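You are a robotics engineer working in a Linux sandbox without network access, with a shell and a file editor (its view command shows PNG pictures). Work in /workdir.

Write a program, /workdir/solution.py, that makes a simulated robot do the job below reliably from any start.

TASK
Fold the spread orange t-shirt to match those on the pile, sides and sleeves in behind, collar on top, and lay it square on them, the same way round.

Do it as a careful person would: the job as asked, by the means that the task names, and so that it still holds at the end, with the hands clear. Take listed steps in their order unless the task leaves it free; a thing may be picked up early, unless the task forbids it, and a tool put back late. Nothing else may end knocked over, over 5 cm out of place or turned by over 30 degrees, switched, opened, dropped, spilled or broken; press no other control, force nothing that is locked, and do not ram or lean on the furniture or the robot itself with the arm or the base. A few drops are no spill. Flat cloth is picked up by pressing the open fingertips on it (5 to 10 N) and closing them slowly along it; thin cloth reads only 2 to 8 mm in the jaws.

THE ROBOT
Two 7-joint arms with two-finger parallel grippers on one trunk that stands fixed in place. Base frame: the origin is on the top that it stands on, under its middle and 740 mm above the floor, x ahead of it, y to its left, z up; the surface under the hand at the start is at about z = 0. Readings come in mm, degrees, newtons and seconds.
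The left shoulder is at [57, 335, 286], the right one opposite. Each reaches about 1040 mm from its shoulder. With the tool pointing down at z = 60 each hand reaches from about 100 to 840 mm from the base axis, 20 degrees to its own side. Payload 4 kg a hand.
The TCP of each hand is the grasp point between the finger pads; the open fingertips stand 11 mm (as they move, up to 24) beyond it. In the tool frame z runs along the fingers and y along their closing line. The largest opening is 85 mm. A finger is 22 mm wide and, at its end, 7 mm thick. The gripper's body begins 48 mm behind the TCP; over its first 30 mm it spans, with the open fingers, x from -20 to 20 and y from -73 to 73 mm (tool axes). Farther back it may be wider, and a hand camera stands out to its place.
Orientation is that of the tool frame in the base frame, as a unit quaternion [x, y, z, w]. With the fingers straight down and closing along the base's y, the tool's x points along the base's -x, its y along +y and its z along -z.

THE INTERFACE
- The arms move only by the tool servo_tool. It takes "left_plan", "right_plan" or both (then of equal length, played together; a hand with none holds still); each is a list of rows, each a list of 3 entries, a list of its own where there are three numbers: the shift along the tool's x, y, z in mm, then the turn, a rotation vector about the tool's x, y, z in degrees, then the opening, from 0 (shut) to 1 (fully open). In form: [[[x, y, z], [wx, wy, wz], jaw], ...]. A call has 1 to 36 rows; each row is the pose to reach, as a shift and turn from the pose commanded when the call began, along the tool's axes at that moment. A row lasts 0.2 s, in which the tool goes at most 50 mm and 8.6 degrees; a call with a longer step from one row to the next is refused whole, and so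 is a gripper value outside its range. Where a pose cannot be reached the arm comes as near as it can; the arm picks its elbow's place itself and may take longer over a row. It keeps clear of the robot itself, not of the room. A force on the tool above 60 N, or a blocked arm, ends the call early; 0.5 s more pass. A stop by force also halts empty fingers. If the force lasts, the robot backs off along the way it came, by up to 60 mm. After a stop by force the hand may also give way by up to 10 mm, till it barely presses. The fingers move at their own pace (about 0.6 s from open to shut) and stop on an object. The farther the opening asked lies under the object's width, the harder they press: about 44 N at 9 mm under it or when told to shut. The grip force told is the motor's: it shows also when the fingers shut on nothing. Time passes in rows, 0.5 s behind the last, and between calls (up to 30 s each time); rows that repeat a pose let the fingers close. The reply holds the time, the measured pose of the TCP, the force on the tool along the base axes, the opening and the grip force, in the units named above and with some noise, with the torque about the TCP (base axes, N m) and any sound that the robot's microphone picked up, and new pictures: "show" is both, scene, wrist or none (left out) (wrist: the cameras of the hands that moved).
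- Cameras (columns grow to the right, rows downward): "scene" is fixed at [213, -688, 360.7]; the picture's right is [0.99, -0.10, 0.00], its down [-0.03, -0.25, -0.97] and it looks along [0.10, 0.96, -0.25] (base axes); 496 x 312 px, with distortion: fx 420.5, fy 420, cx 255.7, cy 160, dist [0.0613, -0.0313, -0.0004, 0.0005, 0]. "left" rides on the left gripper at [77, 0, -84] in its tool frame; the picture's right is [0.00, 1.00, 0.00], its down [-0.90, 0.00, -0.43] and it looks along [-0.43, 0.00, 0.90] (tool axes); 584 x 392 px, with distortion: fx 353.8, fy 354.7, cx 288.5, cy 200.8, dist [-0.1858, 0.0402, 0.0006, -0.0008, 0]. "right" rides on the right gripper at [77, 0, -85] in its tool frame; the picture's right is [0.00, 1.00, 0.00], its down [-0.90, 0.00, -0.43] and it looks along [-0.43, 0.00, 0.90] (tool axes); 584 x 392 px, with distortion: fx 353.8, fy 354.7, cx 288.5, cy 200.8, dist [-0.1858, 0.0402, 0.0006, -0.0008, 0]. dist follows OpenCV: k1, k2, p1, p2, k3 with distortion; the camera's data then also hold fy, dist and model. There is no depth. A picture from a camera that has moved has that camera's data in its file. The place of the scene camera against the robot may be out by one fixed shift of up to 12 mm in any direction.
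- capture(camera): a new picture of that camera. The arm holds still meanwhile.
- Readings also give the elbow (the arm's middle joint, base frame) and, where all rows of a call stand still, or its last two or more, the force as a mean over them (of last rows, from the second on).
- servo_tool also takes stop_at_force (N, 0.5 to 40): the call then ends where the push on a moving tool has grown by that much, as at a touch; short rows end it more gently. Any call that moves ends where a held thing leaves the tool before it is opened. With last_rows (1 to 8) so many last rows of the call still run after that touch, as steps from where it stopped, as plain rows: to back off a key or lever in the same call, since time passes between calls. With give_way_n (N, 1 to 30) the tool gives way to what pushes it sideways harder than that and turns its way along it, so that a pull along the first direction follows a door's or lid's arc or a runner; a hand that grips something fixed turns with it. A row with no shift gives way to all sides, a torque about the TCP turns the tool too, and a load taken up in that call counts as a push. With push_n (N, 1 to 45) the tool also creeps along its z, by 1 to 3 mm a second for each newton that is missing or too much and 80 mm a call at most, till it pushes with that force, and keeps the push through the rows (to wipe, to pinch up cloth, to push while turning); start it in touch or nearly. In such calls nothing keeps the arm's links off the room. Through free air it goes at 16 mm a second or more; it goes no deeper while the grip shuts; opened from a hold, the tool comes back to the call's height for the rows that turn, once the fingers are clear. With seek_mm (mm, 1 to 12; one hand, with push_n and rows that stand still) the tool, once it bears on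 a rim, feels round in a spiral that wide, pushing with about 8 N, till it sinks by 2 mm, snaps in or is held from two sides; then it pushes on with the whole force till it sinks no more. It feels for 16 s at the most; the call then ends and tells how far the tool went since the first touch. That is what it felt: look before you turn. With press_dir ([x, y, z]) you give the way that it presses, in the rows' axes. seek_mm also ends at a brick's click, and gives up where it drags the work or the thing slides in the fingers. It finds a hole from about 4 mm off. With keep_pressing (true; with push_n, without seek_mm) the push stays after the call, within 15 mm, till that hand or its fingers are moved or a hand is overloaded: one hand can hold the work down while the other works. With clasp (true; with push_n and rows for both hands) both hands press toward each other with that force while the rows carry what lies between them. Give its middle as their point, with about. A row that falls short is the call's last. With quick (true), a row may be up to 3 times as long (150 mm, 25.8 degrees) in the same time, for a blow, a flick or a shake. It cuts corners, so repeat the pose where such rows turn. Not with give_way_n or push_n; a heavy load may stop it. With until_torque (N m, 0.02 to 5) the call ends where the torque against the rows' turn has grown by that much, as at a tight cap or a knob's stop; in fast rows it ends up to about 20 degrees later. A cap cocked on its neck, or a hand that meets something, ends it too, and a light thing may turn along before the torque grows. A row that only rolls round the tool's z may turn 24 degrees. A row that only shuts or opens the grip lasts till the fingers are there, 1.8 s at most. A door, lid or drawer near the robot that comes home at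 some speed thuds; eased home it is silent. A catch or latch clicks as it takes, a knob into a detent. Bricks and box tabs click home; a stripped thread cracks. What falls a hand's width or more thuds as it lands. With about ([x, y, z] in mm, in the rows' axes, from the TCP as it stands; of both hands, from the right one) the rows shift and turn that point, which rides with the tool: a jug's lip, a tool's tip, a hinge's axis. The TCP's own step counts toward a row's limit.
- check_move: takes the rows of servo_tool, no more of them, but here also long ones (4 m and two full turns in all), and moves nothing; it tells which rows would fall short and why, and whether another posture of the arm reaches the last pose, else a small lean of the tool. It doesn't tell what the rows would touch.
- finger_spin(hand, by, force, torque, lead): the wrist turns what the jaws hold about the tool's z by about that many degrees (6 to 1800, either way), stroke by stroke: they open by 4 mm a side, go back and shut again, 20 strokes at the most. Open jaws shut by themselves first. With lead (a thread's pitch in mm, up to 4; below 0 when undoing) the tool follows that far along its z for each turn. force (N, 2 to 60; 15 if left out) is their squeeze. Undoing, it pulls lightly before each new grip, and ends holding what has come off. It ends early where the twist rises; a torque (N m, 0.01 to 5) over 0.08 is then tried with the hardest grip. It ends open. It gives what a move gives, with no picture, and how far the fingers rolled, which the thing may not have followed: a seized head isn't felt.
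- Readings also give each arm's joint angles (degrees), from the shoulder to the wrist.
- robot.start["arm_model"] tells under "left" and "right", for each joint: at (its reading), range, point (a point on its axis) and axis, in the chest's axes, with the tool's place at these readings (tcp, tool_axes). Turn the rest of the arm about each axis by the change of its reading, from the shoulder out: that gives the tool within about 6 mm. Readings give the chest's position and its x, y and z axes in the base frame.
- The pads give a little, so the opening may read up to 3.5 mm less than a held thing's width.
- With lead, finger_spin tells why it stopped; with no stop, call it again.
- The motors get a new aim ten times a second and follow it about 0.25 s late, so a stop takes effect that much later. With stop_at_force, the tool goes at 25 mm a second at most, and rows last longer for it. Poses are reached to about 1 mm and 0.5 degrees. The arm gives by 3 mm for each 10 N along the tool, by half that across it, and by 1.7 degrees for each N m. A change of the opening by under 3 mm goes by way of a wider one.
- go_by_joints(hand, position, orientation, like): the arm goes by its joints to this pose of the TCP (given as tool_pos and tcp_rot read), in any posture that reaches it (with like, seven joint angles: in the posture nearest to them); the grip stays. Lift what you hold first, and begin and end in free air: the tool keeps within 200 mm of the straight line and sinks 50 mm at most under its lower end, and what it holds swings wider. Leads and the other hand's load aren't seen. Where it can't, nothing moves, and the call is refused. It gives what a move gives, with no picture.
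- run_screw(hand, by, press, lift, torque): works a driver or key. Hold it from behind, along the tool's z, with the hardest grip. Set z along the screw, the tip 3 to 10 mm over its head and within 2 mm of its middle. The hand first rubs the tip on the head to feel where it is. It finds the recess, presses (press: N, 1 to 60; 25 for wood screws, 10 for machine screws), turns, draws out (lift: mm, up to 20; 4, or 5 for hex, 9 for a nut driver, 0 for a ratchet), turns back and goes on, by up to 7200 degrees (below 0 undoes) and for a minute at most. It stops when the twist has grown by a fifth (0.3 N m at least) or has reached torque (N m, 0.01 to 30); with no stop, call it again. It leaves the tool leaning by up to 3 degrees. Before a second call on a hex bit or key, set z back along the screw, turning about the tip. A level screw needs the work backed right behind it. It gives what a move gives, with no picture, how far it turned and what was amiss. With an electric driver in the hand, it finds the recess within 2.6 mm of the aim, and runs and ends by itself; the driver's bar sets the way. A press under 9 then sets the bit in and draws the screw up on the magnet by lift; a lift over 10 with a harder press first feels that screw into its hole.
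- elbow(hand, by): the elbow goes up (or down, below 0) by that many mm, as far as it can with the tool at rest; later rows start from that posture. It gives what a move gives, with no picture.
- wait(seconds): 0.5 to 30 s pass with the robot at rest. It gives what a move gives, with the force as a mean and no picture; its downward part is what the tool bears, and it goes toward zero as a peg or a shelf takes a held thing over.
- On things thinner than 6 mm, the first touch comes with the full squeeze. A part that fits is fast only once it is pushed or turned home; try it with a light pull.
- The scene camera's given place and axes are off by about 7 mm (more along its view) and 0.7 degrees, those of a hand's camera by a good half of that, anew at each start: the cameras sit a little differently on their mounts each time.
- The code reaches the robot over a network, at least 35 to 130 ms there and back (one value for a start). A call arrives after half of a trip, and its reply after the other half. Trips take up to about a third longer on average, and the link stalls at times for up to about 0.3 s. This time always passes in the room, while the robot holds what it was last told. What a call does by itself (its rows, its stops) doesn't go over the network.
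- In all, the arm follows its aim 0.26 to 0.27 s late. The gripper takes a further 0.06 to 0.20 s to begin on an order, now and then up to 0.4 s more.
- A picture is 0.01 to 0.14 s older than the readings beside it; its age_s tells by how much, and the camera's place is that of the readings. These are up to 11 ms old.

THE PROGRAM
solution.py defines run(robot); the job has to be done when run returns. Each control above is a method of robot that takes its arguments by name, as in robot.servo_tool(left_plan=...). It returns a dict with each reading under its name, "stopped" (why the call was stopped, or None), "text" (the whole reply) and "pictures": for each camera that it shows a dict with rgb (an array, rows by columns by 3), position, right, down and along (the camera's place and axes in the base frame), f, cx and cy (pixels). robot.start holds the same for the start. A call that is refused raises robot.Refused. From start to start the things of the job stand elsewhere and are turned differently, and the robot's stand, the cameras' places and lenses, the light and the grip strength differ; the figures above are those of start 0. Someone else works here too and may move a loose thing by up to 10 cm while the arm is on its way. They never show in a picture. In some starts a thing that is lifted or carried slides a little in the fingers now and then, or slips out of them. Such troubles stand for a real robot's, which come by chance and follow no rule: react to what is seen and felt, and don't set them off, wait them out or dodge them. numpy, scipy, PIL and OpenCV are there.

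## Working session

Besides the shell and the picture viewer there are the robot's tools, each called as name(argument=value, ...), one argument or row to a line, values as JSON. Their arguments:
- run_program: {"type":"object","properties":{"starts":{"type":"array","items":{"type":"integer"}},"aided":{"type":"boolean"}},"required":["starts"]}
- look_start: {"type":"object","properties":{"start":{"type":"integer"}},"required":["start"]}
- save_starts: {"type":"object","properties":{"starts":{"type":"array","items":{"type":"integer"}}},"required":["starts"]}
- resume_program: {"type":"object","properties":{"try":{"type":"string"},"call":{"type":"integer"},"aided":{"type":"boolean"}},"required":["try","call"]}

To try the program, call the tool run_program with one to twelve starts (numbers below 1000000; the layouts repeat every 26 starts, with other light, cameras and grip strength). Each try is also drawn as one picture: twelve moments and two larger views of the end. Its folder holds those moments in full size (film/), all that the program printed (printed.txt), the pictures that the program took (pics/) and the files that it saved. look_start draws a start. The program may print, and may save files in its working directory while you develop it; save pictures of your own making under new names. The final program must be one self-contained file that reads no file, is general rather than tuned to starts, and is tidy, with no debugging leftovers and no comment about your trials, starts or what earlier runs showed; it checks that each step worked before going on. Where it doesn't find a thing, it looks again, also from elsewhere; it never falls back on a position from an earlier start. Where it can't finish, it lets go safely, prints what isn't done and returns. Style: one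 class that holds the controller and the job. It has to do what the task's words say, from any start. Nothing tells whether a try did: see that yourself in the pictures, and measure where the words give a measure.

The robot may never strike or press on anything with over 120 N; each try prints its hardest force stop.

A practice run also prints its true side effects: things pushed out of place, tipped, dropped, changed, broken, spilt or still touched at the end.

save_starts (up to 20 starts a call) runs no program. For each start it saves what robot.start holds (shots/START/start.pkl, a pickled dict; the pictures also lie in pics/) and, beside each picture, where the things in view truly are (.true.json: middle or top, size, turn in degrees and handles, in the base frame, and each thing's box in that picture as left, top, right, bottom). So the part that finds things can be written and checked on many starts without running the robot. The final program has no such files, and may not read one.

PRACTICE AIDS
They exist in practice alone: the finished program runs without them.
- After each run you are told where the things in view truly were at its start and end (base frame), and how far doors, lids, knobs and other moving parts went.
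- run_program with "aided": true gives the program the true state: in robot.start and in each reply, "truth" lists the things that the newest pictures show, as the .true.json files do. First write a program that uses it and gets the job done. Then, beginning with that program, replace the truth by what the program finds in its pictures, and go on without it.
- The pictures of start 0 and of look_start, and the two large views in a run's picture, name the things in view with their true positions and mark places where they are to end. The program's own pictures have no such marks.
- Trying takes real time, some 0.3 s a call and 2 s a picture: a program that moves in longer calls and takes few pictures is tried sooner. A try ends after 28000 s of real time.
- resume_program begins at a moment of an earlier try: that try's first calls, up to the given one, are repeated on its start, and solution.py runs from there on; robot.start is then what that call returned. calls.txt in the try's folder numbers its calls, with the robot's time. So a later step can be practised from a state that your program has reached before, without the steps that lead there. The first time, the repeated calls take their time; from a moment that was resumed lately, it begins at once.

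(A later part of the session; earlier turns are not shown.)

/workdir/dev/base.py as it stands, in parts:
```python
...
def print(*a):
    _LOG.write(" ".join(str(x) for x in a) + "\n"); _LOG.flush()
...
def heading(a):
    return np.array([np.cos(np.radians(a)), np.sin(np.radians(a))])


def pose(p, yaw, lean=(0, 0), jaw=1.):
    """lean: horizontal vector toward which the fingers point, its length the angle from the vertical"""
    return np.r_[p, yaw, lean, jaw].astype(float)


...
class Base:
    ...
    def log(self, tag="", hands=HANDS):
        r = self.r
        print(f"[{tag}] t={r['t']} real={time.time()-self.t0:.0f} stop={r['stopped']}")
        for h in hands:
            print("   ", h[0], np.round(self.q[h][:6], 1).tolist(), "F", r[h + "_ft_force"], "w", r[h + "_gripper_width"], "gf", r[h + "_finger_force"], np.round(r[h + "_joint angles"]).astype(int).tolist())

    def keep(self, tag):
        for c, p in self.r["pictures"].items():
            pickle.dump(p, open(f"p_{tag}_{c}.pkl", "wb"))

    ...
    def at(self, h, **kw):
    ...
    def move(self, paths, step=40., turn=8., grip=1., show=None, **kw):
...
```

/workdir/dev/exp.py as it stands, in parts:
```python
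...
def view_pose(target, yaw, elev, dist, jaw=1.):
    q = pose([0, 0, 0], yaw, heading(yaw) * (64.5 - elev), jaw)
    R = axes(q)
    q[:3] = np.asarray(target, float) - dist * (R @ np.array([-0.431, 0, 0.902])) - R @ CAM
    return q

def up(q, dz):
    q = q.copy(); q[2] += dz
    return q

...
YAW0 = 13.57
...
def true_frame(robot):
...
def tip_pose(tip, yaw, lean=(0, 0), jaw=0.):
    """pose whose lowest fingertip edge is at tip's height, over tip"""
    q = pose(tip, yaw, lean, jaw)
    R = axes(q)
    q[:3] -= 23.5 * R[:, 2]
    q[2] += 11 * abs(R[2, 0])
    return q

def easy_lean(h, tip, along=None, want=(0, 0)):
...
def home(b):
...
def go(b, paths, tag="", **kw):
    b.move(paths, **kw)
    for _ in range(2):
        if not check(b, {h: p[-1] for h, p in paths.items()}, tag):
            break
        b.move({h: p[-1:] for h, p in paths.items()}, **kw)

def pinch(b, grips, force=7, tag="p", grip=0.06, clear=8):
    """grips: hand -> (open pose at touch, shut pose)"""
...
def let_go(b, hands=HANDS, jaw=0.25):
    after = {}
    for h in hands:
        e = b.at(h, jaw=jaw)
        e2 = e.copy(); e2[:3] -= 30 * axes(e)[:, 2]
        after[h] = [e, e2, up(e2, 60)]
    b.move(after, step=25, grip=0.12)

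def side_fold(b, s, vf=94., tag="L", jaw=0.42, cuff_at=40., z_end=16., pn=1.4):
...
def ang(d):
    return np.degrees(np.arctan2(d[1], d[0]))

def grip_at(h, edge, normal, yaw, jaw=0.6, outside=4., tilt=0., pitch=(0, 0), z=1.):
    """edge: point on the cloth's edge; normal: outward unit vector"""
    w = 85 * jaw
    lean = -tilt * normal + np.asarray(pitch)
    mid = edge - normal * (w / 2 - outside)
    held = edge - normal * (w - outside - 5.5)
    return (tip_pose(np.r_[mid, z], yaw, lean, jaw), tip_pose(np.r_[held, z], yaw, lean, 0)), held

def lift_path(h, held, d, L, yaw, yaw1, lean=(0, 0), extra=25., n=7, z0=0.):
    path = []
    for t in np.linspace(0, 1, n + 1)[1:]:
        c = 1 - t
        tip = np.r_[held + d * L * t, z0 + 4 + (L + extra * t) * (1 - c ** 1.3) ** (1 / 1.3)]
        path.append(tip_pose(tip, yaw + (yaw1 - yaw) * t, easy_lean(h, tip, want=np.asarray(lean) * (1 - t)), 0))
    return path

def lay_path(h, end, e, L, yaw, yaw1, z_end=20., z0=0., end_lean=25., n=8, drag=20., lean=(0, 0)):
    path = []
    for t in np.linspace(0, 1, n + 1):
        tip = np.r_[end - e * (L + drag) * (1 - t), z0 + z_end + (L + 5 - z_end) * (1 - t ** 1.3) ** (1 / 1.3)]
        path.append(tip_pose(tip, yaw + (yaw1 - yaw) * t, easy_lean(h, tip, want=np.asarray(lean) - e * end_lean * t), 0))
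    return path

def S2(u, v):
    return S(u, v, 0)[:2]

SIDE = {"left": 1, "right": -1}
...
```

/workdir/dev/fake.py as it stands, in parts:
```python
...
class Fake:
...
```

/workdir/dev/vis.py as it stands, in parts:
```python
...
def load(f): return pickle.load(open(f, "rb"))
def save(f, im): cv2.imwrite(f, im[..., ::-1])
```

```bash
cd /workdir; nproc; free -g; for s in 105 157 183 209 131 79 287; do echo == $s; grep -A8 -E "^\[(P|O|C|F|S) (press|shut)\]|^\[hang|^\[laid" runs/009_start$s/log.txt | cut -c1-170 | grep -v "^--" | tail -16; done
```

```text
2
               total        used        free      shared  buff/cache   available
Mem:               3           0           3           0           0           3
Swap:              0           0           0
== 105
[P press] t=99.8 real=1551 stop=None
    r [275.4, 68.6, 24.6, 0.3, 0.3, -7.1] F [0.2, -0.4, 8.0] w 52.0 gf 1.9 [28, 68, -68, 96, 66, 73, 65]
    l [415.1, 66.3, 26.3, 179.9, -11.8, -7.0] F [-0.4, 1.9, 7.5] w 52.2 gf 1.8 [9, 50, -31, 100, 16, 43, -44]
[P closing] t=102.0 real=1626 stop=None
    r [275.9, 50.7, 30.1, -0.2, -0.1, -6.7] F [0.1, 0.9, 9.5] w 11.9 gf 13.3 [26, 66, -68, 100, 65, 72, 64]
    l [415.7, 46.5, 30.9, 179.7, -11.8, -7.2] F [-0.9, 2.4, 8.8] w 12.0 gf 14.3 [11, 50, -31, 98, 15, 44, -45]
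[P shut] t=103.6 real=1670 stop=None
    r [275.7, 49.2, 30.3, 0.0, 0.3, -6.9] F [1.1, 0.4, 7.6] w 9.0 gf 39.6 [26, 66, -68, 100, 65, 72, 64]
    l [415.6, 45.7, 31.0, 179.7, -12.0, -7.2] F [-0.5, 1.0, 10.4] w 10.1 gf 38.6 [11, 50, -31, 97, 15, 44, -45]
[hang] t=107.5 real=1759 stop=None
    l [414.9, -102.2, 198.0, 180.3, -0.3, 0.1] F [-3.1, -0.2, 0.9] w 9.7 gf 37.7 [37, 42, -25, 70, 17, 72, -63]
    r [274.7, -105.3, 200.3, -0.2, -0.1, -0.3] F [2.6, 0.2, 0.0] w 9.0 gf 38.6 [-11, 47, -98, 117, 48, 77, 76]
[laid] t=113.2 real=1863 stop=None
    l [414.5, -22.5, 41.2, 180.1, -0.0, 23.7] F [-2.8, -0.2, 2.1] w 9.2 gf 36.2 [45, 58, -17, 72, 28, 75, -70]
    r [274.9, -22.3, 42.5, 0.1, -2.2, 24.1] F [2.2, -0.3, -0.4] w 8.6 gf 36.6 [-6, 64, -72, 134, 98, 39, 48]
real 1962.3733265399933
== 157
[O press] t=83.6 real=1267 stop=None
    l [426.5, -3.1, 23.3, 89.8, -6.5, 0.0] F [0.0, 2.8, 8.3] w 51.7 gf 2.2 [14, 58, -46, 89, 41, 56, 18]
[O closing] t=85.8 real=1327 stop=None
    l [406.9, -3.8, 26.6, 89.8, -7.5, -0.3] F [2.1, -0.8, 8.0] w 10.8 gf 2.1 [14, 57, -46, 92, 40, 55, 17]
[O shut] t=87.4 real=1371 stop=None
    l [405.2, -4.0, 26.7, 89.7, -7.4, -0.4] F [-0.8, -0.1, 9.2] w 4.0 gf 39.1 [14, 57, -46, 92, 40, 55, 16]
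[hang] t=91.5 real=1508 stop=None
    l [224.3, -4.7, 234.9, 90.3, -0.4, 0.2] F [-0.1, -0.8, -0.3] w 4.0 gf 38.5 [20, 24, -61, 104, 23, 66, 2]
    r [479.7, -168.9, 359.2, -180.1, 0.2, -0.0] F [-0.1, -0.1, 0.1] w 84.7 gf 0.0 [-8, 25, -48, 73, 18, 89, -37]
[laid] t=100.9 real=1684 stop=None
    l [414.1, 38.0, 42.3, 270.3, -23.7, -0.2] F [-0.6, 0.1, 0.7] w 4.0 gf 38.0 [21, 54, -19, 81, 2, 66, -126]
    r [479.7, -168.9, 359.3, -180.1, 0.2, -0.0] F [1.3, 0.4, -0.2] w 84.7 gf 0.0 [-8, 25, -48, 73, 18, 89, -37]
real 1718.3489212989807
== 183
OFF C lift right 10 1 [455.0, -58.0, 228.0, -180.0, 0.0, 0.0, 0.0] [11.1, 31.4, -34.5, 86.1, 17.5, 67.9, -49.0] None
['t: 98.0', "left joints allow a turn about the tool's z of: [260.0, -10.0]", "right joints allow a turn about the tool's z of: [10.0, -260.0]"]
OFF C lift right 10 2 [455.0, -58.0, 228.0, -180.0, 0.0, 0.0, 0.0] [10.8, 31.2, -34.5, 86.3, 17.1, 67.6, -48.9] stopped in row 1 (left hand): the arm was blocked (hand on
['t: 98.8', "left joints allow a turn about the tool's z of: [260.0, -190.0]", "right joints allow a turn about the tool's z of: [190.0, -260.0]", 'stops so far: 1', 'sto
[hang] t=99.7 real=1801 stop=None
    l [455.7, 57.7, 225.8, 180.2, 0.0, -1.1] F [-2.6, 11.9, 0.3] w 5.2 gf 37.8 [18, 29, -24, 86, 12, 67, -45]
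    r [457.6, -65.6, 225.1, -180.6, -0.2, 0.0] F [2.5, -12.2, -1.5] w 6.5 gf 17.0 [12, 31, -34, 86, 18, 69, -50]
OFF C lay left 270 24 [540.0, 51.0, 46.0, 180.0, -24.0, 0.0, 0.0] [-3.9, 34.6, -74.4, 103.4, 35.7, 69.2, -81.2] stopped in row 1 (left hand): the arm was blocked (hand on
OFF C lay right 268 24 [540.0, -58.0, 46.0, -180.0, -24.0, 0.0, 0.0] [13.6, 18.9, -37.4, 105.3, 11.7, 58.8, -56.2] stopped in row 1 (left hand): the arm was blocked (hand
['t: 103.7', 'left hand out of reach, approached as far as the arm can: row 1 (row 1: the arm would meet the other arm; short by 12.0 mm and 1.0 degrees)', 'right hand ou
OFF C lay right 9 1 [540.0, -58.0, 46.0, -180.0, -24.0, 0.0, 0.0] [13.2, 68.0, -28.7, 50.3, 14.4, 87.1, -34.1] None
['t: 106.5', "left joints allow a turn about the tool's z of: [230.0, -130.0]", "right joints allow a turn about the tool's z of: [160.0, -230.0]", 'stops so far: 2']
[laid] t=107.3 real=1954 stop=stopped in row 1 (left hand): the arm was blocked (hand on the other arm); the commanded pose is now the measured one
    l [541.1, 56.5, 47.4, 180.6, -24.1, -1.5] F [-0.7, 0.2, 2.0] w 5.2 gf 37.7 [6, 76, -59, 50, 40, 92, -47]
    r [542.0, -66.3, 46.5, -180.7, -24.2, 0.3] F [-0.8, -0.1, 2.6] w 6.7 gf 16.4 [13, 68, -29, 50, 14, 87, -34]
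real 2019.3588545322418
== 209
[hang] t=93.2 real=1744 stop=stopped in row 1 (left hand): the arm was blocked (hand on the other arm); the commanded pose is now the measured one
    l [427.7, 57.2, 196.5, 190.3, -1.2, -4.7] F [0.1, -3.1, 0.5] w 9.5 gf 21.1 [16, 28, -26, 95, 9, 58, -54]
    r [433.0, -52.8, 197.2, -193.9, -1.7, 8.2] F [1.6, 3.7, 0.2] w 9.4 gf 22.8 [9, 29, -34, 95, 10, 56, -58]
OFF C over left 40 8 [353.0, 33.0, 224.0, 180.0, 0.0, 0.0, 0.0] [-9.9, 45.6, -82.4, 101.1, 45.9, 70.7, -87.7] stopped in row 4 (left hand): the arm was blocked (hand on t
OFF C over right 42 11 [353.0, -41.0, 224.0, -180.0, 0.0, 0.0, 0.0] [8.0, 23.3, -36.3, 101.5, 8.5, 54.5, -53.2] stopped in row 4 (left hand): the arm was blocked (hand on
['t: 96.6', 'left hand out of reach, approached as far as the arm can: row 4 (row 4: the arm would meet the other arm; short by 12.0 mm and 2.0 degrees)', 'right hand out
OFF C over left 30 8 [353.0, 33.0, 224.0, 180.0, 0.0, 0.0, 0.0] [-10.4, 45.2, -84.1, 102.5, 46.1, 70.2, -88.3] stopped in row 2 (left hand): the arm was blocked (hand on 
OFF C over right 31 10 [353.0, -41.0, 224.0, -180.0, 0.0, 0.0, 0.0] [7.8, 21.8, -36.9, 102.9, 7.9, 54.3, -52.1] stopped in row 2 (left hand): the arm was blocked (hand on
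['t: 97.6', "left joints allow a turn about the tool's z of: [290.0, -130.0]", "right joints allow a turn about the tool's z of: [140.0, -290.0]", 'stops so far: 4, the h
[laid] t=102.5 real=1959 stop=None
    l [514.5, 59.3, 78.2, 185.3, -18.7, -5.0] F [13.3, 24.4, -19.7] w 9.1 gf 20.4 [-2, 72, -70, 67, 47, 85, -62]
    r [528.9, -52.2, 79.1, -180.2, -19.1, 5.7] F [-12.7, -23.2, 18.9] w 10.3 gf 22.9 [10, 60, -31, 63, 12, 76, -35]
OFF top4 left 32 5 [480.0, 170.0, 360.0, 180.0, 0.0, 0.0, 1.0] [-16.1, 39.3, -86.4, 71.6, 41.2, 101.1, -54.8] None
OFF top4 right 38 6 [480.0, -170.0, 360.0, -180.0, 0.0, 0.0, 1.0] [-5.1, 41.3, -76.1, 64.2, 42.2, 106.4, -57.1] None
['t: 115.2', "left joints allow a turn about the tool's z of: [240.0, -140.0]", "right joints allow a turn about the tool's z of: [140.0, -240.0]", 'stops so far: 6, the 
real 2116.5211832523346
== 131
[F closing] t=86.7 real=1468 stop=None
    l [412.4, 53.7, 31.3, 135.2, 5.8, -13.9] F [1.7, 0.8, 8.7] w 10.6 gf 2.5 [20, 39, -17, 119, 11, 11, 2]
    r [413.2, -62.0, 31.7, -135.3, 6.0, 14.2] F [2.3, -2.2, 8.9] w 10.2 gf 0.3 [16, 40, -20, 120, 21, 11, -6]
[F shut] t=88.4 real=1522 stop=None
    l [411.3, 52.5, 31.5, 135.0, 5.9, -14.3] F [-1.7, 0.6, 8.2] w 4.1 gf 36.6 [20, 39, -17, 119, 11, 10, 2]
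    r [411.6, -60.5, 31.6, -135.2, 5.8, 14.2] F [-1.3, 0.0, 8.9] w 3.3 gf 37.3 [16, 40, -21, 120, 21, 11, -6]
[hang] t=92.8 real=1648 stop=None
    l [219.2, 56.2, 238.8, 180.1, -0.1, -0.5] F [0.5, 12.8, -1.1] w 3.0 gf 36.6 [47, 6, -13, 114, 1, 60, -61]
    r [218.5, -66.0, 237.4, -180.1, -0.1, 0.9] F [-0.2, -12.4, 0.5] w 2.8 gf 37.3 [37, 5, -22, 115, 2, 59, -61]
OFF F lay left 296 51 [271.0, 52.0, 45.0, 225.0, 24.0, 0.0, 0.0] [-3.6, 57.9, -87.9, 76.9, 58.0, 94.4, -74.7] stopped in row 1 (left hand): the arm was blocked (hand on t
OFF F lay right 294 51 [271.0, -60.0, 45.0, -225.0, 24.0, -2.0, 0.0] [22.6, 30.8, -14.2, 78.8, 7.3, 71.3, -37.3] stopped in row 1 (left hand): the arm was blocked (hand o
['t: 99.8', 'left hand out of reach, approached as far as the arm can: row 1 (row 1: the arm would meet the other arm; short by 12.0 mm and 0.0 degrees)', 'right hand out
[laid] t=104.3 real=1871 stop=None
    l [271.2, 51.2, 45.0, 225.2, 24.2, 0.2] F [-0.2, -1.2, 1.1] w 2.5 gf 36.6 [95, 36, 30, 136, 59, 6, -175]
    r [270.5, -61.9, 44.8, -225.1, 23.8, -2.4] F [-0.1, 1.3, 2.2] w 2.8 gf 36.7 [100, 38, 38, 136, 10, 6, -125]
real 1919.3643128871918
== 79
[S press] t=62.8 real=898 stop=None
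    l [150.8, 68.5, 24.7, 225.2, 0.4, -0.3] F [0.9, 0.5, 6.2] w 47.7 gf 1.2 [66, 32, -6, 138, 20, 10, -137]
    r [152.1, -79.7, 24.9, -224.8, 0.0, 0.1] F [-0.3, -0.5, 5.1] w 46.7 gf 0.7 [64, 32, -8, 140, 25, 10, -140]
[S closing] t=64.8 real=952 stop=None
    l [162.7, 56.5, 27.6, 225.2, -0.4, -0.0] F [-1.2, 0.7, 9.4] w 9.4 gf 1.3 [62, 32, -9, 135, 20, 14, -134]
    r [164.4, -67.1, 27.3, -224.9, 0.1, -0.0] F [-0.6, -0.9, 9.0] w 9.9 gf 0.0 [61, 32, -10, 137, 25, 13, -138]
[S shut] t=66.1 real=993 stop=None
    l [163.6, 55.3, 27.7, 225.2, -0.5, 0.0] F [-1.1, 0.7, 9.7] w 5.3 gf 22.6 [61, 32, -10, 135, 20, 14, -134]
    r [164.7, -66.1, 27.4, -224.7, 0.3, -0.1] F [0.4, 0.6, 6.9] w 3.1 gf 37.2 [61, 32, -10, 136, 25, 13, -138]
== 287
[P press] t=84.8 real=1265 stop=None
    r [274.6, 49.3, 26.2, -0.1, 0.5, -0.3] F [-0.9, -0.1, 5.7] w 64.6 gf 1.5 [28, 56, -54, 107, 59, 52, 68]
    l [414.0, 48.7, 23.7, 180.0, -11.8, -0.1] F [0.4, 1.4, 5.7] w 64.4 gf 1.3 [22, 49, -20, 94, 10, 49, -44]
[P closing] t=88.3 real=1394 stop=None
    r [275.1, 25.1, 32.9, 0.2, -0.3, 0.6] F [0.1, 1.8, 8.8] w 13.3 gf 10.8 [24, 54, -55, 111, 60, 49, 69]
    l [414.7, 22.9, 29.4, 179.8, -12.0, -0.2] F [-0.5, 0.7, 7.7] w 11.9 gf 3.9 [24, 50, -20, 90, 10, 51, -45]
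[P shut] t=89.8 real=1457 stop=None
    r [274.6, 24.1, 33.1, 0.5, -0.0, 0.5] F [0.2, 1.8, 7.3] w 11.0 gf 27.2 [24, 53, -55, 112, 60, 49, 68]
    l [414.7, 22.0, 29.2, 179.8, -12.0, -0.3] F [-0.2, 0.6, 7.9] w 8.5 gf 30.0 [24, 50, -20, 90, 10, 51, -45]
[hang] t=93.6 real=1597 stop=None
    l [413.9, -125.0, 197.7, 180.1, -0.2, 0.5] F [0.1, -1.3, -1.0] w 8.5 gf 29.7 [44, 43, -16, 65, 12, 74, -60]
    r [274.8, -128.5, 200.0, 0.0, -0.2, 0.0] F [-0.1, -0.1, -0.3] w 11.0 gf 26.6 [-19, 32, -88, 120, 36, 64, 94]
[laid] t=100.8 real=1798 stop=None
    l [413.9, -46.9, 44.4, 180.4, -0.3, 23.8] F [0.3, 0.3, 1.3] w 8.1 gf 29.2 [50, 59, -10, 67, 22, 77, -66]
    r [275.6, -46.4, 42.0, 0.1, -3.8, 22.0] F [0.6, -0.1, 0.9] w 10.2 gf 25.5 [3, 43, -45, 135, 88, 9, 57]
real 1869.6596248149872
```

```bash
cd /workdir; ls runs/009_start157/film; cat runs/009_start157/printed.txt; python3 - <<'E'
import pickle
from PIL import Image
ims=[]
for s,c,box in ((157,'scene',(190,170,400,300)),(157,'left',(290,130,500,300)),(157,'right',(40,130,250,300)),(105,'scene',(240,190,450,312))):
    im=Image.fromarray(pickle.load(open(f'runs/009_start{s}/p_top4_{c}.pkl','rb'))['rgb']).crop(box); ims.append(im.resize((im.width*3,im.height*3),Image.BICUBIC))
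G=Image.new('RGB',(1260,1020))
for k,i in enumerate(ims): G.paste(i,(630*(k%2),510*(k//2)))
G.save('tmp/a.png')
E
```

```text
00_0s.png
01_11s.png
02_23s.png
03_32s.png
04_47s.png
05_56s.png
06_64s.png
07_73s.png
08_84s.png
09_92s.png
10_101s.png
11_108s.png
```

View /workdir/tmp/a.png

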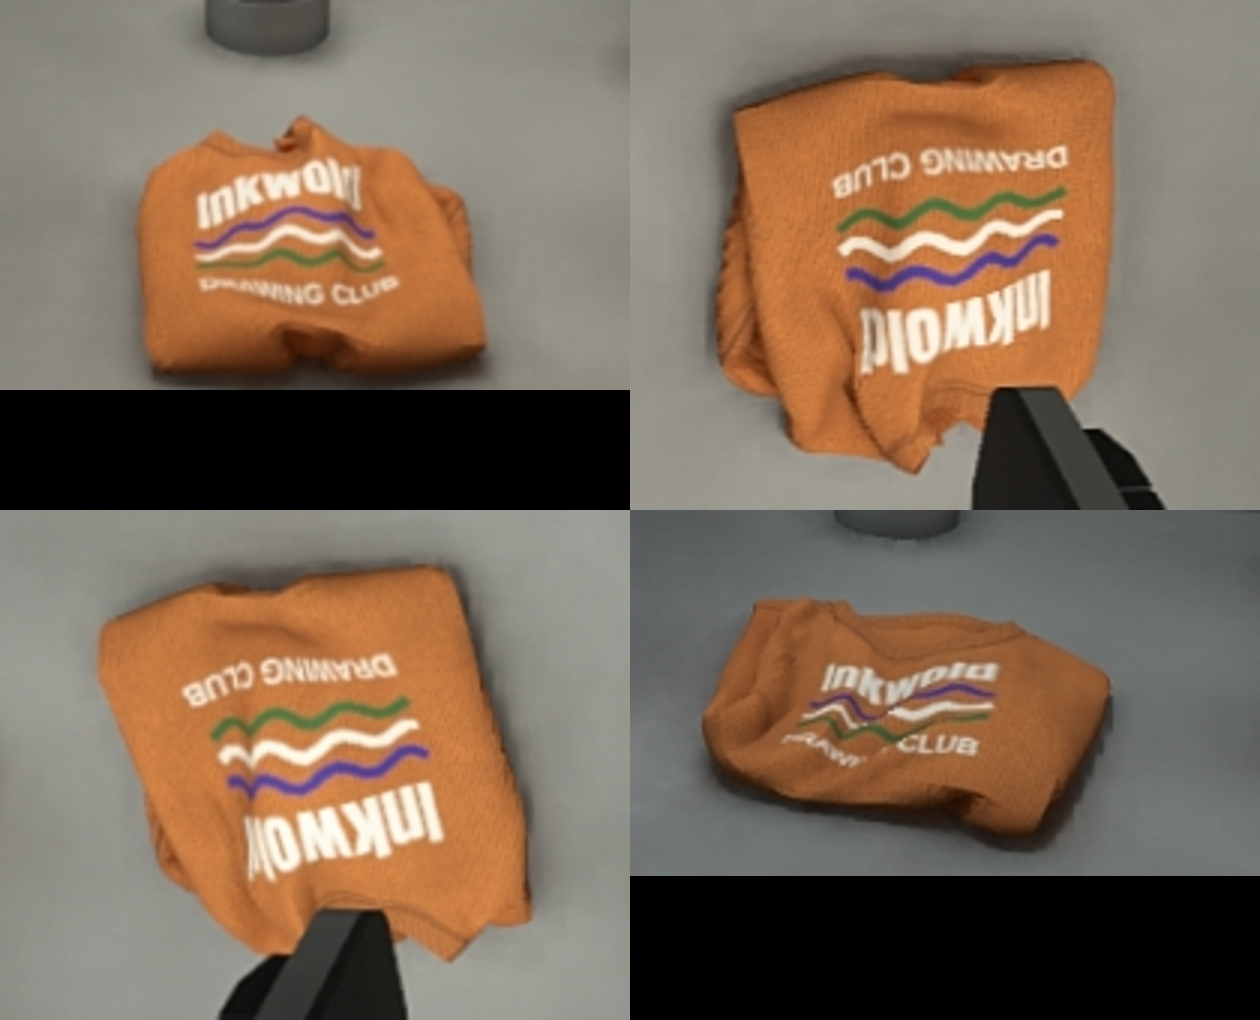

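View /workdir/runs/009_start157/film.png

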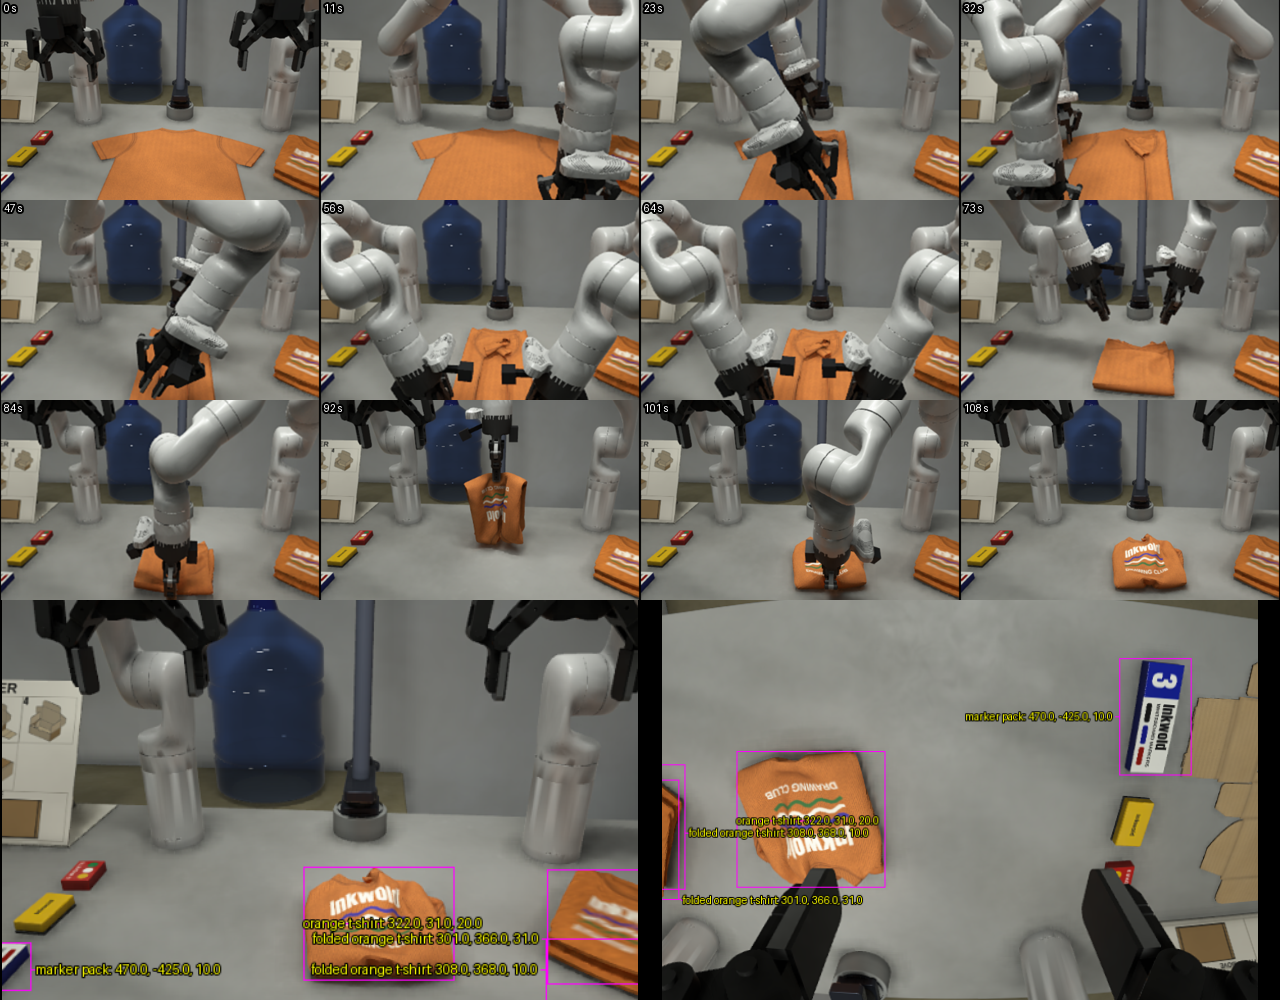

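```bash
cd /workdir; cat > tmp/col.py <<'E'
import sys, glob, pickle, numpy as np, cv2
sys.path.insert(0,'dev')
from vis import *
fs=sorted(glob.glob('runs/009_start*/p_top4_right.pkl'))+sorted(glob.glob('runs/007_start*/p_top0_right.pkl'))
rows=[]
for f in fs:
    im=cv2.GaussianBlur(load(f)['rgb'],(0,0),0.8).astype(np.float32)+2
    L=np.log(im)
    a=L[...,0]-L[...,1]; b=L[...,1]-L[...,2]
    grey=(np.abs(a)<0.2)&(np.abs(b)<0.25)&(im[...,1]>50)
    a0,b0=np.median(a[grey]),np.median(b[grey])
    a-=a0;b-=b0
    o=(a>0.35)&(a<0.8)&(b>0.35)&(b<1.2)
    card=(a>0.12)&(a<0.3)&(b>0.2)&(b<0.6)
    print(f[5:18],'grey',np.round([a0,b0,np.median(im[grey][:,1])],2),'orange a',np.round(np.percentile(a[o],[3,50,97]),2),'b',np.round(np.percentile(b[o],[3,50,97]),2),'card',np.round([np.median(a[card]),np.median(b[card])],2))
    H,_,_=np.histogram2d(a.ravel(),b.ravel(),bins=200,range=[[-.5,1.7],[-.7,2]])
    rows.append(np.clip(np.log1p(H)*45,0,255).astype(np.uint8))
while len(rows)%8: rows.append(rows[0]*0)
cv2.imwrite('tmp/a.png',np.vstack([np.hstack(rows[i:i+8]) for i in range(0,len(rows),8)]))
E
python3 tmp/col.py; ls runs/007_start3
```

```text
009_start1/p_ grey [-2.00e-02  0.00e+00  1.11e+02] orange a [0.5  0.53 0.6 ] b [0.47 0.56 0.8 ] card [0.17 0.27]
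009_start105/ grey [-3.00e-02  0.00e+00  1.27e+02] orange a [0.43 0.52 0.63] b [0.4  0.55 0.83] card [0.17 0.27]
009_start131/ grey [-2.0e-02  7.0e-02  9.4e+01] orange a [0.44 0.54 0.65] b [0.41 0.59 0.84] card [0.17 0.29]
009_start157/ grey [-1.00e-02  5.00e-02  1.45e+02] orange a [0.41 0.49 0.6 ] b [0.39 0.56 0.78] card [0.16 0.28]
009_start183/ grey [-6.00e-02  1.00e-02  1.34e+02] orange a [0.46 0.51 0.61] b [0.42 0.54 0.78] card [0.16 0.28]
009_start209/ grey [2.00e-02 3.00e-02 1.55e+02] orange a [0.46 0.5  0.63] b [0.45 0.55 0.81] card [0.15 0.27]
009_start235/ grey [-3.00e-02  2.00e-02  1.98e+02] orange a [0.45 0.52 0.6 ] b [0.45 0.53 0.74] card [0.16 0.26]
009_start261/ grey [2.00e-02 7.00e-02 1.28e+02] orange a [0.48 0.52 0.58] b [0.48 0.56 0.74] card [0.16 0.28]
009_start27/p grey [-2.00e-02  2.00e-02  1.11e+02] orange a [0.49 0.54 0.64] b [0.47 0.57 0.79] card [0.17 0.28]
009_start287/ grey [-3.0e-02  3.0e-02  1.4e+02] orange a [0.44 0.51 0.61] b [0.41 0.55 0.75] card [0.16 0.27]
009_start53/p grey [-1.00e-02  4.00e-02  1.19e+02] orange a [0.44 0.53 0.68] b [0.4  0.56 0.84] card [0.17 0.28]
009_start79/p grey [-6.00e-02 -3.00e-02  1.45e+02] orange a [0.44 0.5  0.6 ] b [0.4  0.54 0.76] card [0.16 0.27]
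calls.txt
film
film.png
p_Lend_left.pkl
p_Lend_right.pkl
p_Rend_left.pkl
p_Rend_right.pkl
p_top1_right.pkl
p_top2_right.pkl
pics
printed.txt
solution.py
```

View /workdir/tmp/a.png

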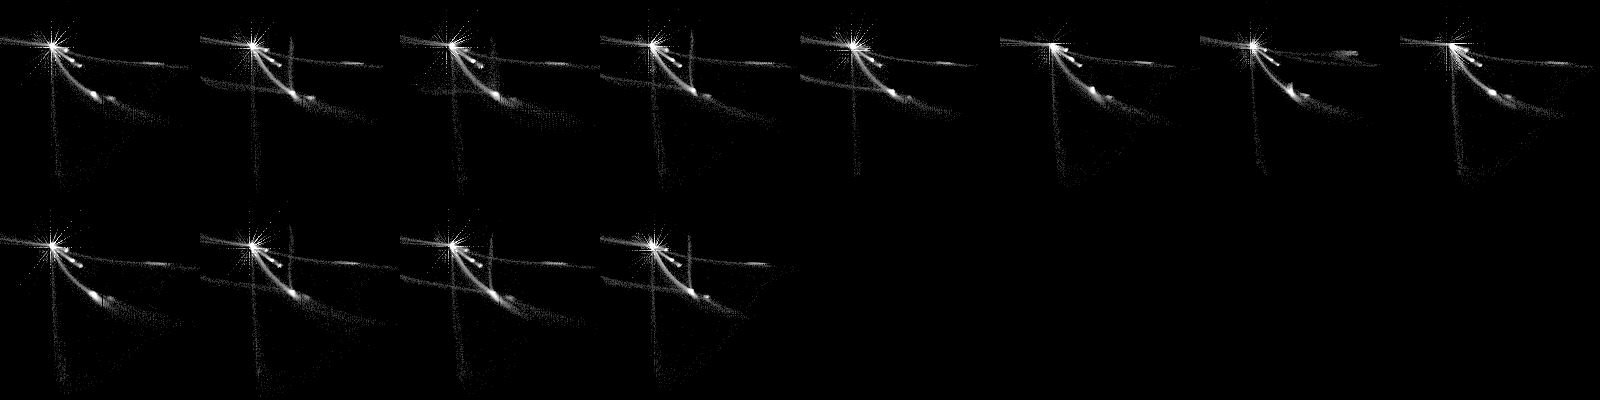

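```bash
cd /workdir; cat > dev/e6.py <<'E'

from scipy import ndimage as ndi
KEYS = [-739.6, -135.4, 142.5, -266.1, 73.8, -132.2, 24.1, 124.0, -286.6, 212.8, 615.7, -151.7]

def project(pic, P):
    d = np.asarray(P, float) - pic["position"]
    z = d @ pic["along"]
    zz = np.maximum(z, 1e-3)
    x, y = d @ pic["right"] / zz, d @ pic["down"] / zz
    k1, k2, p1, p2, k3 = pic.get("dist", np.zeros(5))
    r2 = x * x + y * y
    g = 1 + r2 * (k1 + r2 * (k2 + r2 * k3))
    u = pic["f"] * (x * g + 2 * p1 * x * y + p2 * (r2 + 2 * x * x)) + pic["cx"]
    v = pic.get("fy", pic["f"]) * (y * g + p1 * (r2 + 2 * y * y) + 2 * p2 * x * y) + pic["cy"]
    h, w = pic["rgb"].shape[:2]
    ok = (z > 20) & (r2 < 1.8) & (u >= 0) & (u <= w - 1) & (v >= 0) & (v <= h - 1)
    return u, v, ok

def orange(rgb):
    L = np.log(cv2.GaussianBlur(rgb, (0, 0), 0.8).astype(np.float32) + 2)
    a, c = L[..., 0] - L[..., 1], L[..., 1] - L[..., 2]
    grey = (np.abs(a) < 0.2) & (np.abs(c) < 0.25) & (L[..., 1] > 3.9)
    a -= np.median(a[grey]); c -= np.median(c[grey])
    return (a > 0.29) & (c > 0.5 * a) & (c < 2.2 * a)

def box_in(pic, centre, axis, z):
    g = np.arange(-320, 321, 1.)
    X, Y = np.meshgrid(g + centre[0], g + centre[1], indexing="ij")
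    u, v, ok = project(pic, np.dstack([X, Y, np.full_like(X, z)]))
    m = (cv2.remap(orange(pic["rgb"]).astype(np.float32), u.astype(np.float32), v.astype(np.float32), cv2.INTER_LINEAR) > 0.5) & ok
    m = ndi.binary_opening(ndi.binary_fill_holes(ndi.binary_closing(m, iterations=2)), iterations=3)
    lab, n = ndi.label(m)
    i = np.argmax(np.bincount(lab[260:380, 260:380].ravel(), minlength=n + 1)[1:]) + 1
    P = np.c_[X[lab == i], Y[lab == i]]
    a = cv2.minAreaRect(P.astype(np.float32))[2]
    a = axis + (a - axis + 45) % 90 - 45
    for _ in range(2):
        Q = P @ np.array([heading(a), heading(a + 90)]).T
        ext, slopes = [], []
        for k in (0, 1):
            lo, hi = np.percentile(Q[:, 1 - k], [12, 88])
            ts = np.arange(lo, hi, 6.)
            prof = np.array([[Q[np.abs(Q[:, 1 - k] - t) < 2, k].min(), Q[np.abs(Q[:, 1 - k] - t) < 2, k].max()] for t in ts])
            ext.append(np.median(prof, 0))
            slopes.append([np.polyfit(ts, prof[:, j], 1)[0] for j in (0, 1)])
        c = np.mean(ext[0]) * heading(a) + np.mean(ext[1]) * heading(a + 90)
        a += np.degrees(np.mean(slopes[1]))
    return c, a, np.ptp(ext[0]), np.ptp(ext[1])

def look(b, h, centre, axis, z, tag, dist=450):
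    s = SIDE[h]
    yaw = s * 180 + (axis + 45) % 90 - 45
    b.move({h: [b.at(h, z=max(170, b.q[h][2]))]})
    go(b, {h: [view_pose(np.r_[centre, z], yaw, 82, dist)]}, tag, step=48)
    b.move({h: [b.at(h)]}, show="both"); b.keep(tag)
    r = box_in(b.r["pictures"][h], centre, axis, z)
    print("BOX", tag, np.round(r[0]), np.round(r[1:], 1), [(t["centre"], t["corners"], t["top_z"]) for t in b.r.get("truth", []) if t["name"] == "orange t-shirt"][:1])
    return r

def shove(b, h, at, yaw, z, centre, to, by, force, jaw=1.):
    """press at `at`, carry the frame about centre to `to`, turned by `by`"""
    tip = np.r_[at, z]
    q = pose(tip + [0, 0, 11 if jaw > 0.9 else 20], yaw, (0, 0), jaw)
    go(b, {h: [up(q, 120), up(q, 14)]}, "shove above")
    for _ in range(4):
        b.move({h: [b.q[h].copy()] * 5}, push_n=force)
        if b.r[h + "_ft_force"][2] > 0.6 * force:
            break
    b.log("shove press", [h])
    q0 = b.q[h].copy()
    path = []
    n = int(max(abs(by) / 7.5, np.linalg.norm(to - centre) / 20, 3)) + 1
    for t in np.linspace(0, 1, n + 1)[1:]:
        M = np.array([heading(by * t), heading(by * t + 90)]).T
        q = q0.copy(); q[:2] = centre + t * (to - centre) + M @ (q0[:2] - centre); q[3] += by * t
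        q[4:6] = easy_lean(h, q[:3] - [0, 0, 23], heading(q[3]))
        path.append(q)
    b.move({h: path + path[-1:]}, push_n=force)
    b.log("shove end", [h])
    b.move({h: [b.at(h, dz=30), b.at(h, dz=130)]})

def end_fold(b, edge, U, jaw, half, travel, z_end, end_lean, drag=90.):
    """edge: middle of the far edge to pinch; U outward"""
    V = np.array([-U[1], U[0]]); a = ang(U)
    grips, helds = {}, {}
    for h, s in SIDE.items():
        grips[h], helds[h] = grip_at(h, edge + s * half * V, U, a + s * 90, jaw, 4, pitch=-s * V * 22)
    go(b, {h: [up(g[0], 160), up(g[0], 40)] for h, g in grips.items()}, "H above")
    pinch(b, grips, tag="H")
    paths = {}
    for h, s in SIDE.items():
        path = [tip_pose(np.r_[helds[h] + drag * t * U, 4 + 20 * t], a + s * 90, -s * V * 22, 0) for t in (0.33, 0.66, 1)]
        for t in np.linspace(0, 1, 15)[1:]:
            c = np.cos(np.pi * t)
            z = max(24 + (z_end - 24) * t, 0.93 * travel / 2 * (1 - abs(c) ** 1.4) ** (1 / 1.4))
            tip = np.r_[helds[h] + (drag - travel * (1 - c) / 2) * U, z]
            path.append(tip_pose(tip, a + s * 90, easy_lean(h, tip, want=-s * V * (22 - 4 * t) + t * end_lean * U), 0))
        paths[h] = path
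    go(b, paths, "H end", step=40, show="both"); b.keep("Hend")
    b.log("H end")
    let_go(b)
    return edge + (drag - travel / 2 - 25) * U - 110 * U

def drag_on(b, edge, D, end, H, jaw, tilt, pile_edge_s, rise_to=None, yaw=None):
    h = "left"
    yaw = ang(D) + 90 if yaw is None else yaw
    along = heading(yaw)
    pitch = easy_lean(h, np.r_[edge - 25 * D, 2], along)
    g, held = grip_at(h, edge, D, yaw, jaw, 4, 7, pitch=pitch)
    go(b, {h: [up(g[0], 140), up(g[0], 50)]}, "T above")
    pinch(b, {h: g}, tag="T", clear=20, force=8)
    goal = end + (held - edge)
    L = np.linalg.norm(goal - held)
    path = []
    for t, z in ((0, H * 0.5), (0.05, H), (0.2, H), (0.4, H), (0.6, H), (0.75, 0.7 * H + 0.3 * 54), (0.9, 0.25 * H + 0.75 * 54), (1, 54)):
        tip = np.r_[held + t * (goal - held), z]
        path.append(tip_pose(tip, yaw, easy_lean(h, tip, want=-D * (7 + (tilt - 7) * min(1, 0.5 + 10 * t))), 0))
    go(b, {h: path[:3]}, "T1", step=20, show="scene"); b.keep("T1")
    go(b, {h: path[3:5]}, "T2", step=20, show="scene"); b.keep("T2")
    go(b, {h: path[5:]}, "T3", step=20, show="both"); b.keep("T3")
    b.log("T3", [h])
    let_go(b, [h], 0.4)

def run(robot):
    b = Base(robot)
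    k = int(np.argmin(np.abs(np.array(KEYS) - robot.start["pictures"]["scene"]["position"][1])))
    print("variant", k)
    true_frame(robot)
    home(b)
    go(b, {"right": [pose([250, -50, 200], -180)], "left": [pose([540, 170, 200], 180)]})
    side_fold(b, 1, tag="L")
    go(b, {"right": [pose([250, -250, 200], -180)], "left": [pose([520, 170, 200], 180)]})
    go(b, {"left": [pose([250, 50, 200], 180)], "right": [pose([540, -170, 200], -180)]})
    side_fold(b, -1, tag="R", z_end=20)
    go(b, {"left": [pose([300, 150, 200], 180)], "right": [pose([450, -330, 250], -120)]})
    pc, pa = np.array([301., 366]), -31.
    PU, PV = heading(pa), heading(pa + 90)
    c, a, l, w = look(b, "left", S2(-222, 0), YAW0, 5, "strip", 470)
    if k != 9:
        shove(b, "left", c + 28 * heading(a), a + 90, 4, c, np.array([350., 0]), 180 - a, 8 if k % 2 else 5)
        c, a, l, w = look(b, "left", np.array([350., 0]), 0, 5, "turned", 470)
        if abs(a) > 12:
            shove(b, "left", c - 28 * heading(a), a + 90, 4, c, np.array([350., 0]), -a, 12)
            c, a, l, w = look(b, "left", np.array([350., 0]), 0, 5, "turned2", 470)
    U = heading(a)
    go(b, {"left": [pose([480, 170, 300], 90)], "right": [pose([480, -170, 300], -90)]})
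    if k == 9:
        c = end_fold(b, c + l / 2 * U, U, 0.45, 70, 368, 24, 0, 110)
    else:
        c = end_fold(b, c + (440 - l / 2) * U, U, (0.45, 0.55)[k % 2], (67, 74)[k // 2 % 2], (385, 368)[k % 2], (24, 34)[k // 4 % 2], (0, 0, 18)[k % 3])
    go(b, {"left": [pose([350, 150, 220], 120)], "right": [pose([400, -330, 250], -120)]})
    c, a, l, w = look(b, "left", c, a, 12, "bundle")
    force = (4, 2, 7, 4, 3, 10, 4, 2, 7, 4, 5, 3)[k]
    H = (80, 110, 140, 110, 110, 60, 80, 120, 100, 0, 110, 170)[k]
    if k == 9:
        V = heading(a + 90)
        g, held = grip_at("left", c - w / 2 * V - 10 * heading(a), -V, a + 180, 0.6, 4, 7)
        go(b, {"left": [up(g[0], 120), up(g[0], 45)]}, "above")
        pinch(b, {"left": g}, tag="E", clear=20, force=8)
        go(b, {"left": lift_path("left", held, V, 165, a + 180, a + 180, g[0][4:6], extra=60)}, "lift", step=30, show="scene"); b.keep("T1")
        lay = lay_path("left", pc + 62 * PV - 10 * PU, PV, 165, pa + 180, pa + 180, z_end=14, z0=42)
        go(b, {"left": [up(lay[0], 20)]}, step=25, show="scene"); b.keep("T2")
        go(b, {"left": lay}, step=25, show="both"); b.keep("T3")
        let_go(b, ["left"], 0.4)
    elif k in (6, 7, 8):
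        to = pc - 255 * PV
        shove(b, "left", c, a + 135, 18, c, to, pa + 90 - a, 5)
        c, a, l, w = look(b, "left", to, pa + 90, 12, "staged")
        drag_on(b, c + l / 2 * heading(a), heading(a), pc + l / 2 * PV, H, 0.6, 40 if k == 8 else 15, 0)
        c, a, l, w = look(b, "left", pc, pa + 90, 50, "placed", 400)
        shove(b, "left", pc, 225, 62, pc, pc, -90, force)
        look(b, "left", pc, pa, 50, "fix1", 400)
        return
    else:
        to = pc - 240 * (heading(pa + 120) if k == 10 else PV) * (1.15 if k == 10 else 1)
        shove(b, "left", c, a + 180, 18, c, to, pa - a, 5)
        c, a, l, w = look(b, "left", to, pa, 12, "staged")
        V = heading(a + 90)
        drag_on(b, c + w / 2 * V - 8 * heading(a), V, pc + w / 2 * PV - 8 * PU, H, 0.45 if k == 4 else 0.6, 40 if k == 3 else 15, 0)
    c, a, l, w = look(b, "left", pc, pa, 50, "placed", 400)
    shove(b, "left", pc, pa + 180, 62, pc, pc, 20, force)
    look(b, "left", pc, pa, 50, "fix1", 400)
    shove(b, "left", pc, pa + 180, 62, pc, pc + 25 * PU - 25 * PV, 0, force)
    look(b, "left", pc, pa, 50, "fix2", 400)
E
cat dev/base.py dev/exp.py dev/e6.py > solution.py
python3 - <<'E'
import os,pickle
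os.makedirs('/tmp/fake',exist_ok=True); src=open('/workdir/solution.py').read(); os.chdir('/tmp/fake')
g={}; exec(src,g)
import numpy as np
for f,c,a,z in (('009_start1/p_top4_right',(346,-6),-10,12),('009_start79/p_top4_right',(470,-6),0,12),('009_start1/p_top2_right',(330,0),0,5),('009_start1/p_top2_left',(301,366),-31,42)):
    print(f,g['box_in'](pickle.load(open('/workdir/runs/'+f+'.pkl','rb')),np.array(c,float),a,z))
import sys; sys.path.insert(0,'/workdir/dev')
import fake
for n in (1,27,53,79,105,131,157,183,209,235,261,287):
    g={}; exec(src,g); g['box_in']=lambda p,c,a,z:(np.array(c,float),a,440 if z==5 else 225,190)
    F=fake.Fake(n); st=F.servo_tool
    def sv(show=None,**kw):
        r=st(**kw); r['pictures']={'left':0}; r['left_ft_force']=[0,0,20]; return r
    F.servo_tool=sv; g['run'](F); print(n,F.r['t'],end='; ')
E
```

```text
009_start1/p_top4_right (array([355.36181481,  -7.4489715 ]), np.float64(-10.600641661238159), np.float64(210.04957790439394), np.float64(194.80652262204808))
009_start79/p_top4_right (array([472.43518924,  -3.28108898]), np.float64(0.07366784609261255), np.float64(206.89246334986876), np.float64(191.4514676200791))
009_start1/p_top2_right (array([347.58672096,  -1.78966764]), np.float64(-0.6054850333201492), np.float64(421.56797998461616), np.float64(190.83091904284672))
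009_start1/p_top2_left (array([316.2152088, 359.9608873]), np.float64(-30.47676736939564), np.float64(223.37250249160266), np.float64(176.1938694914578))
1 134.0; 27 134.6; 53 135.2; 79 135.0; 105 134.0; 131 134.4; 157 129.0; 183 129.8; 209 130.4; 235 109.0; 261 133.2; 287 135.6; 
```

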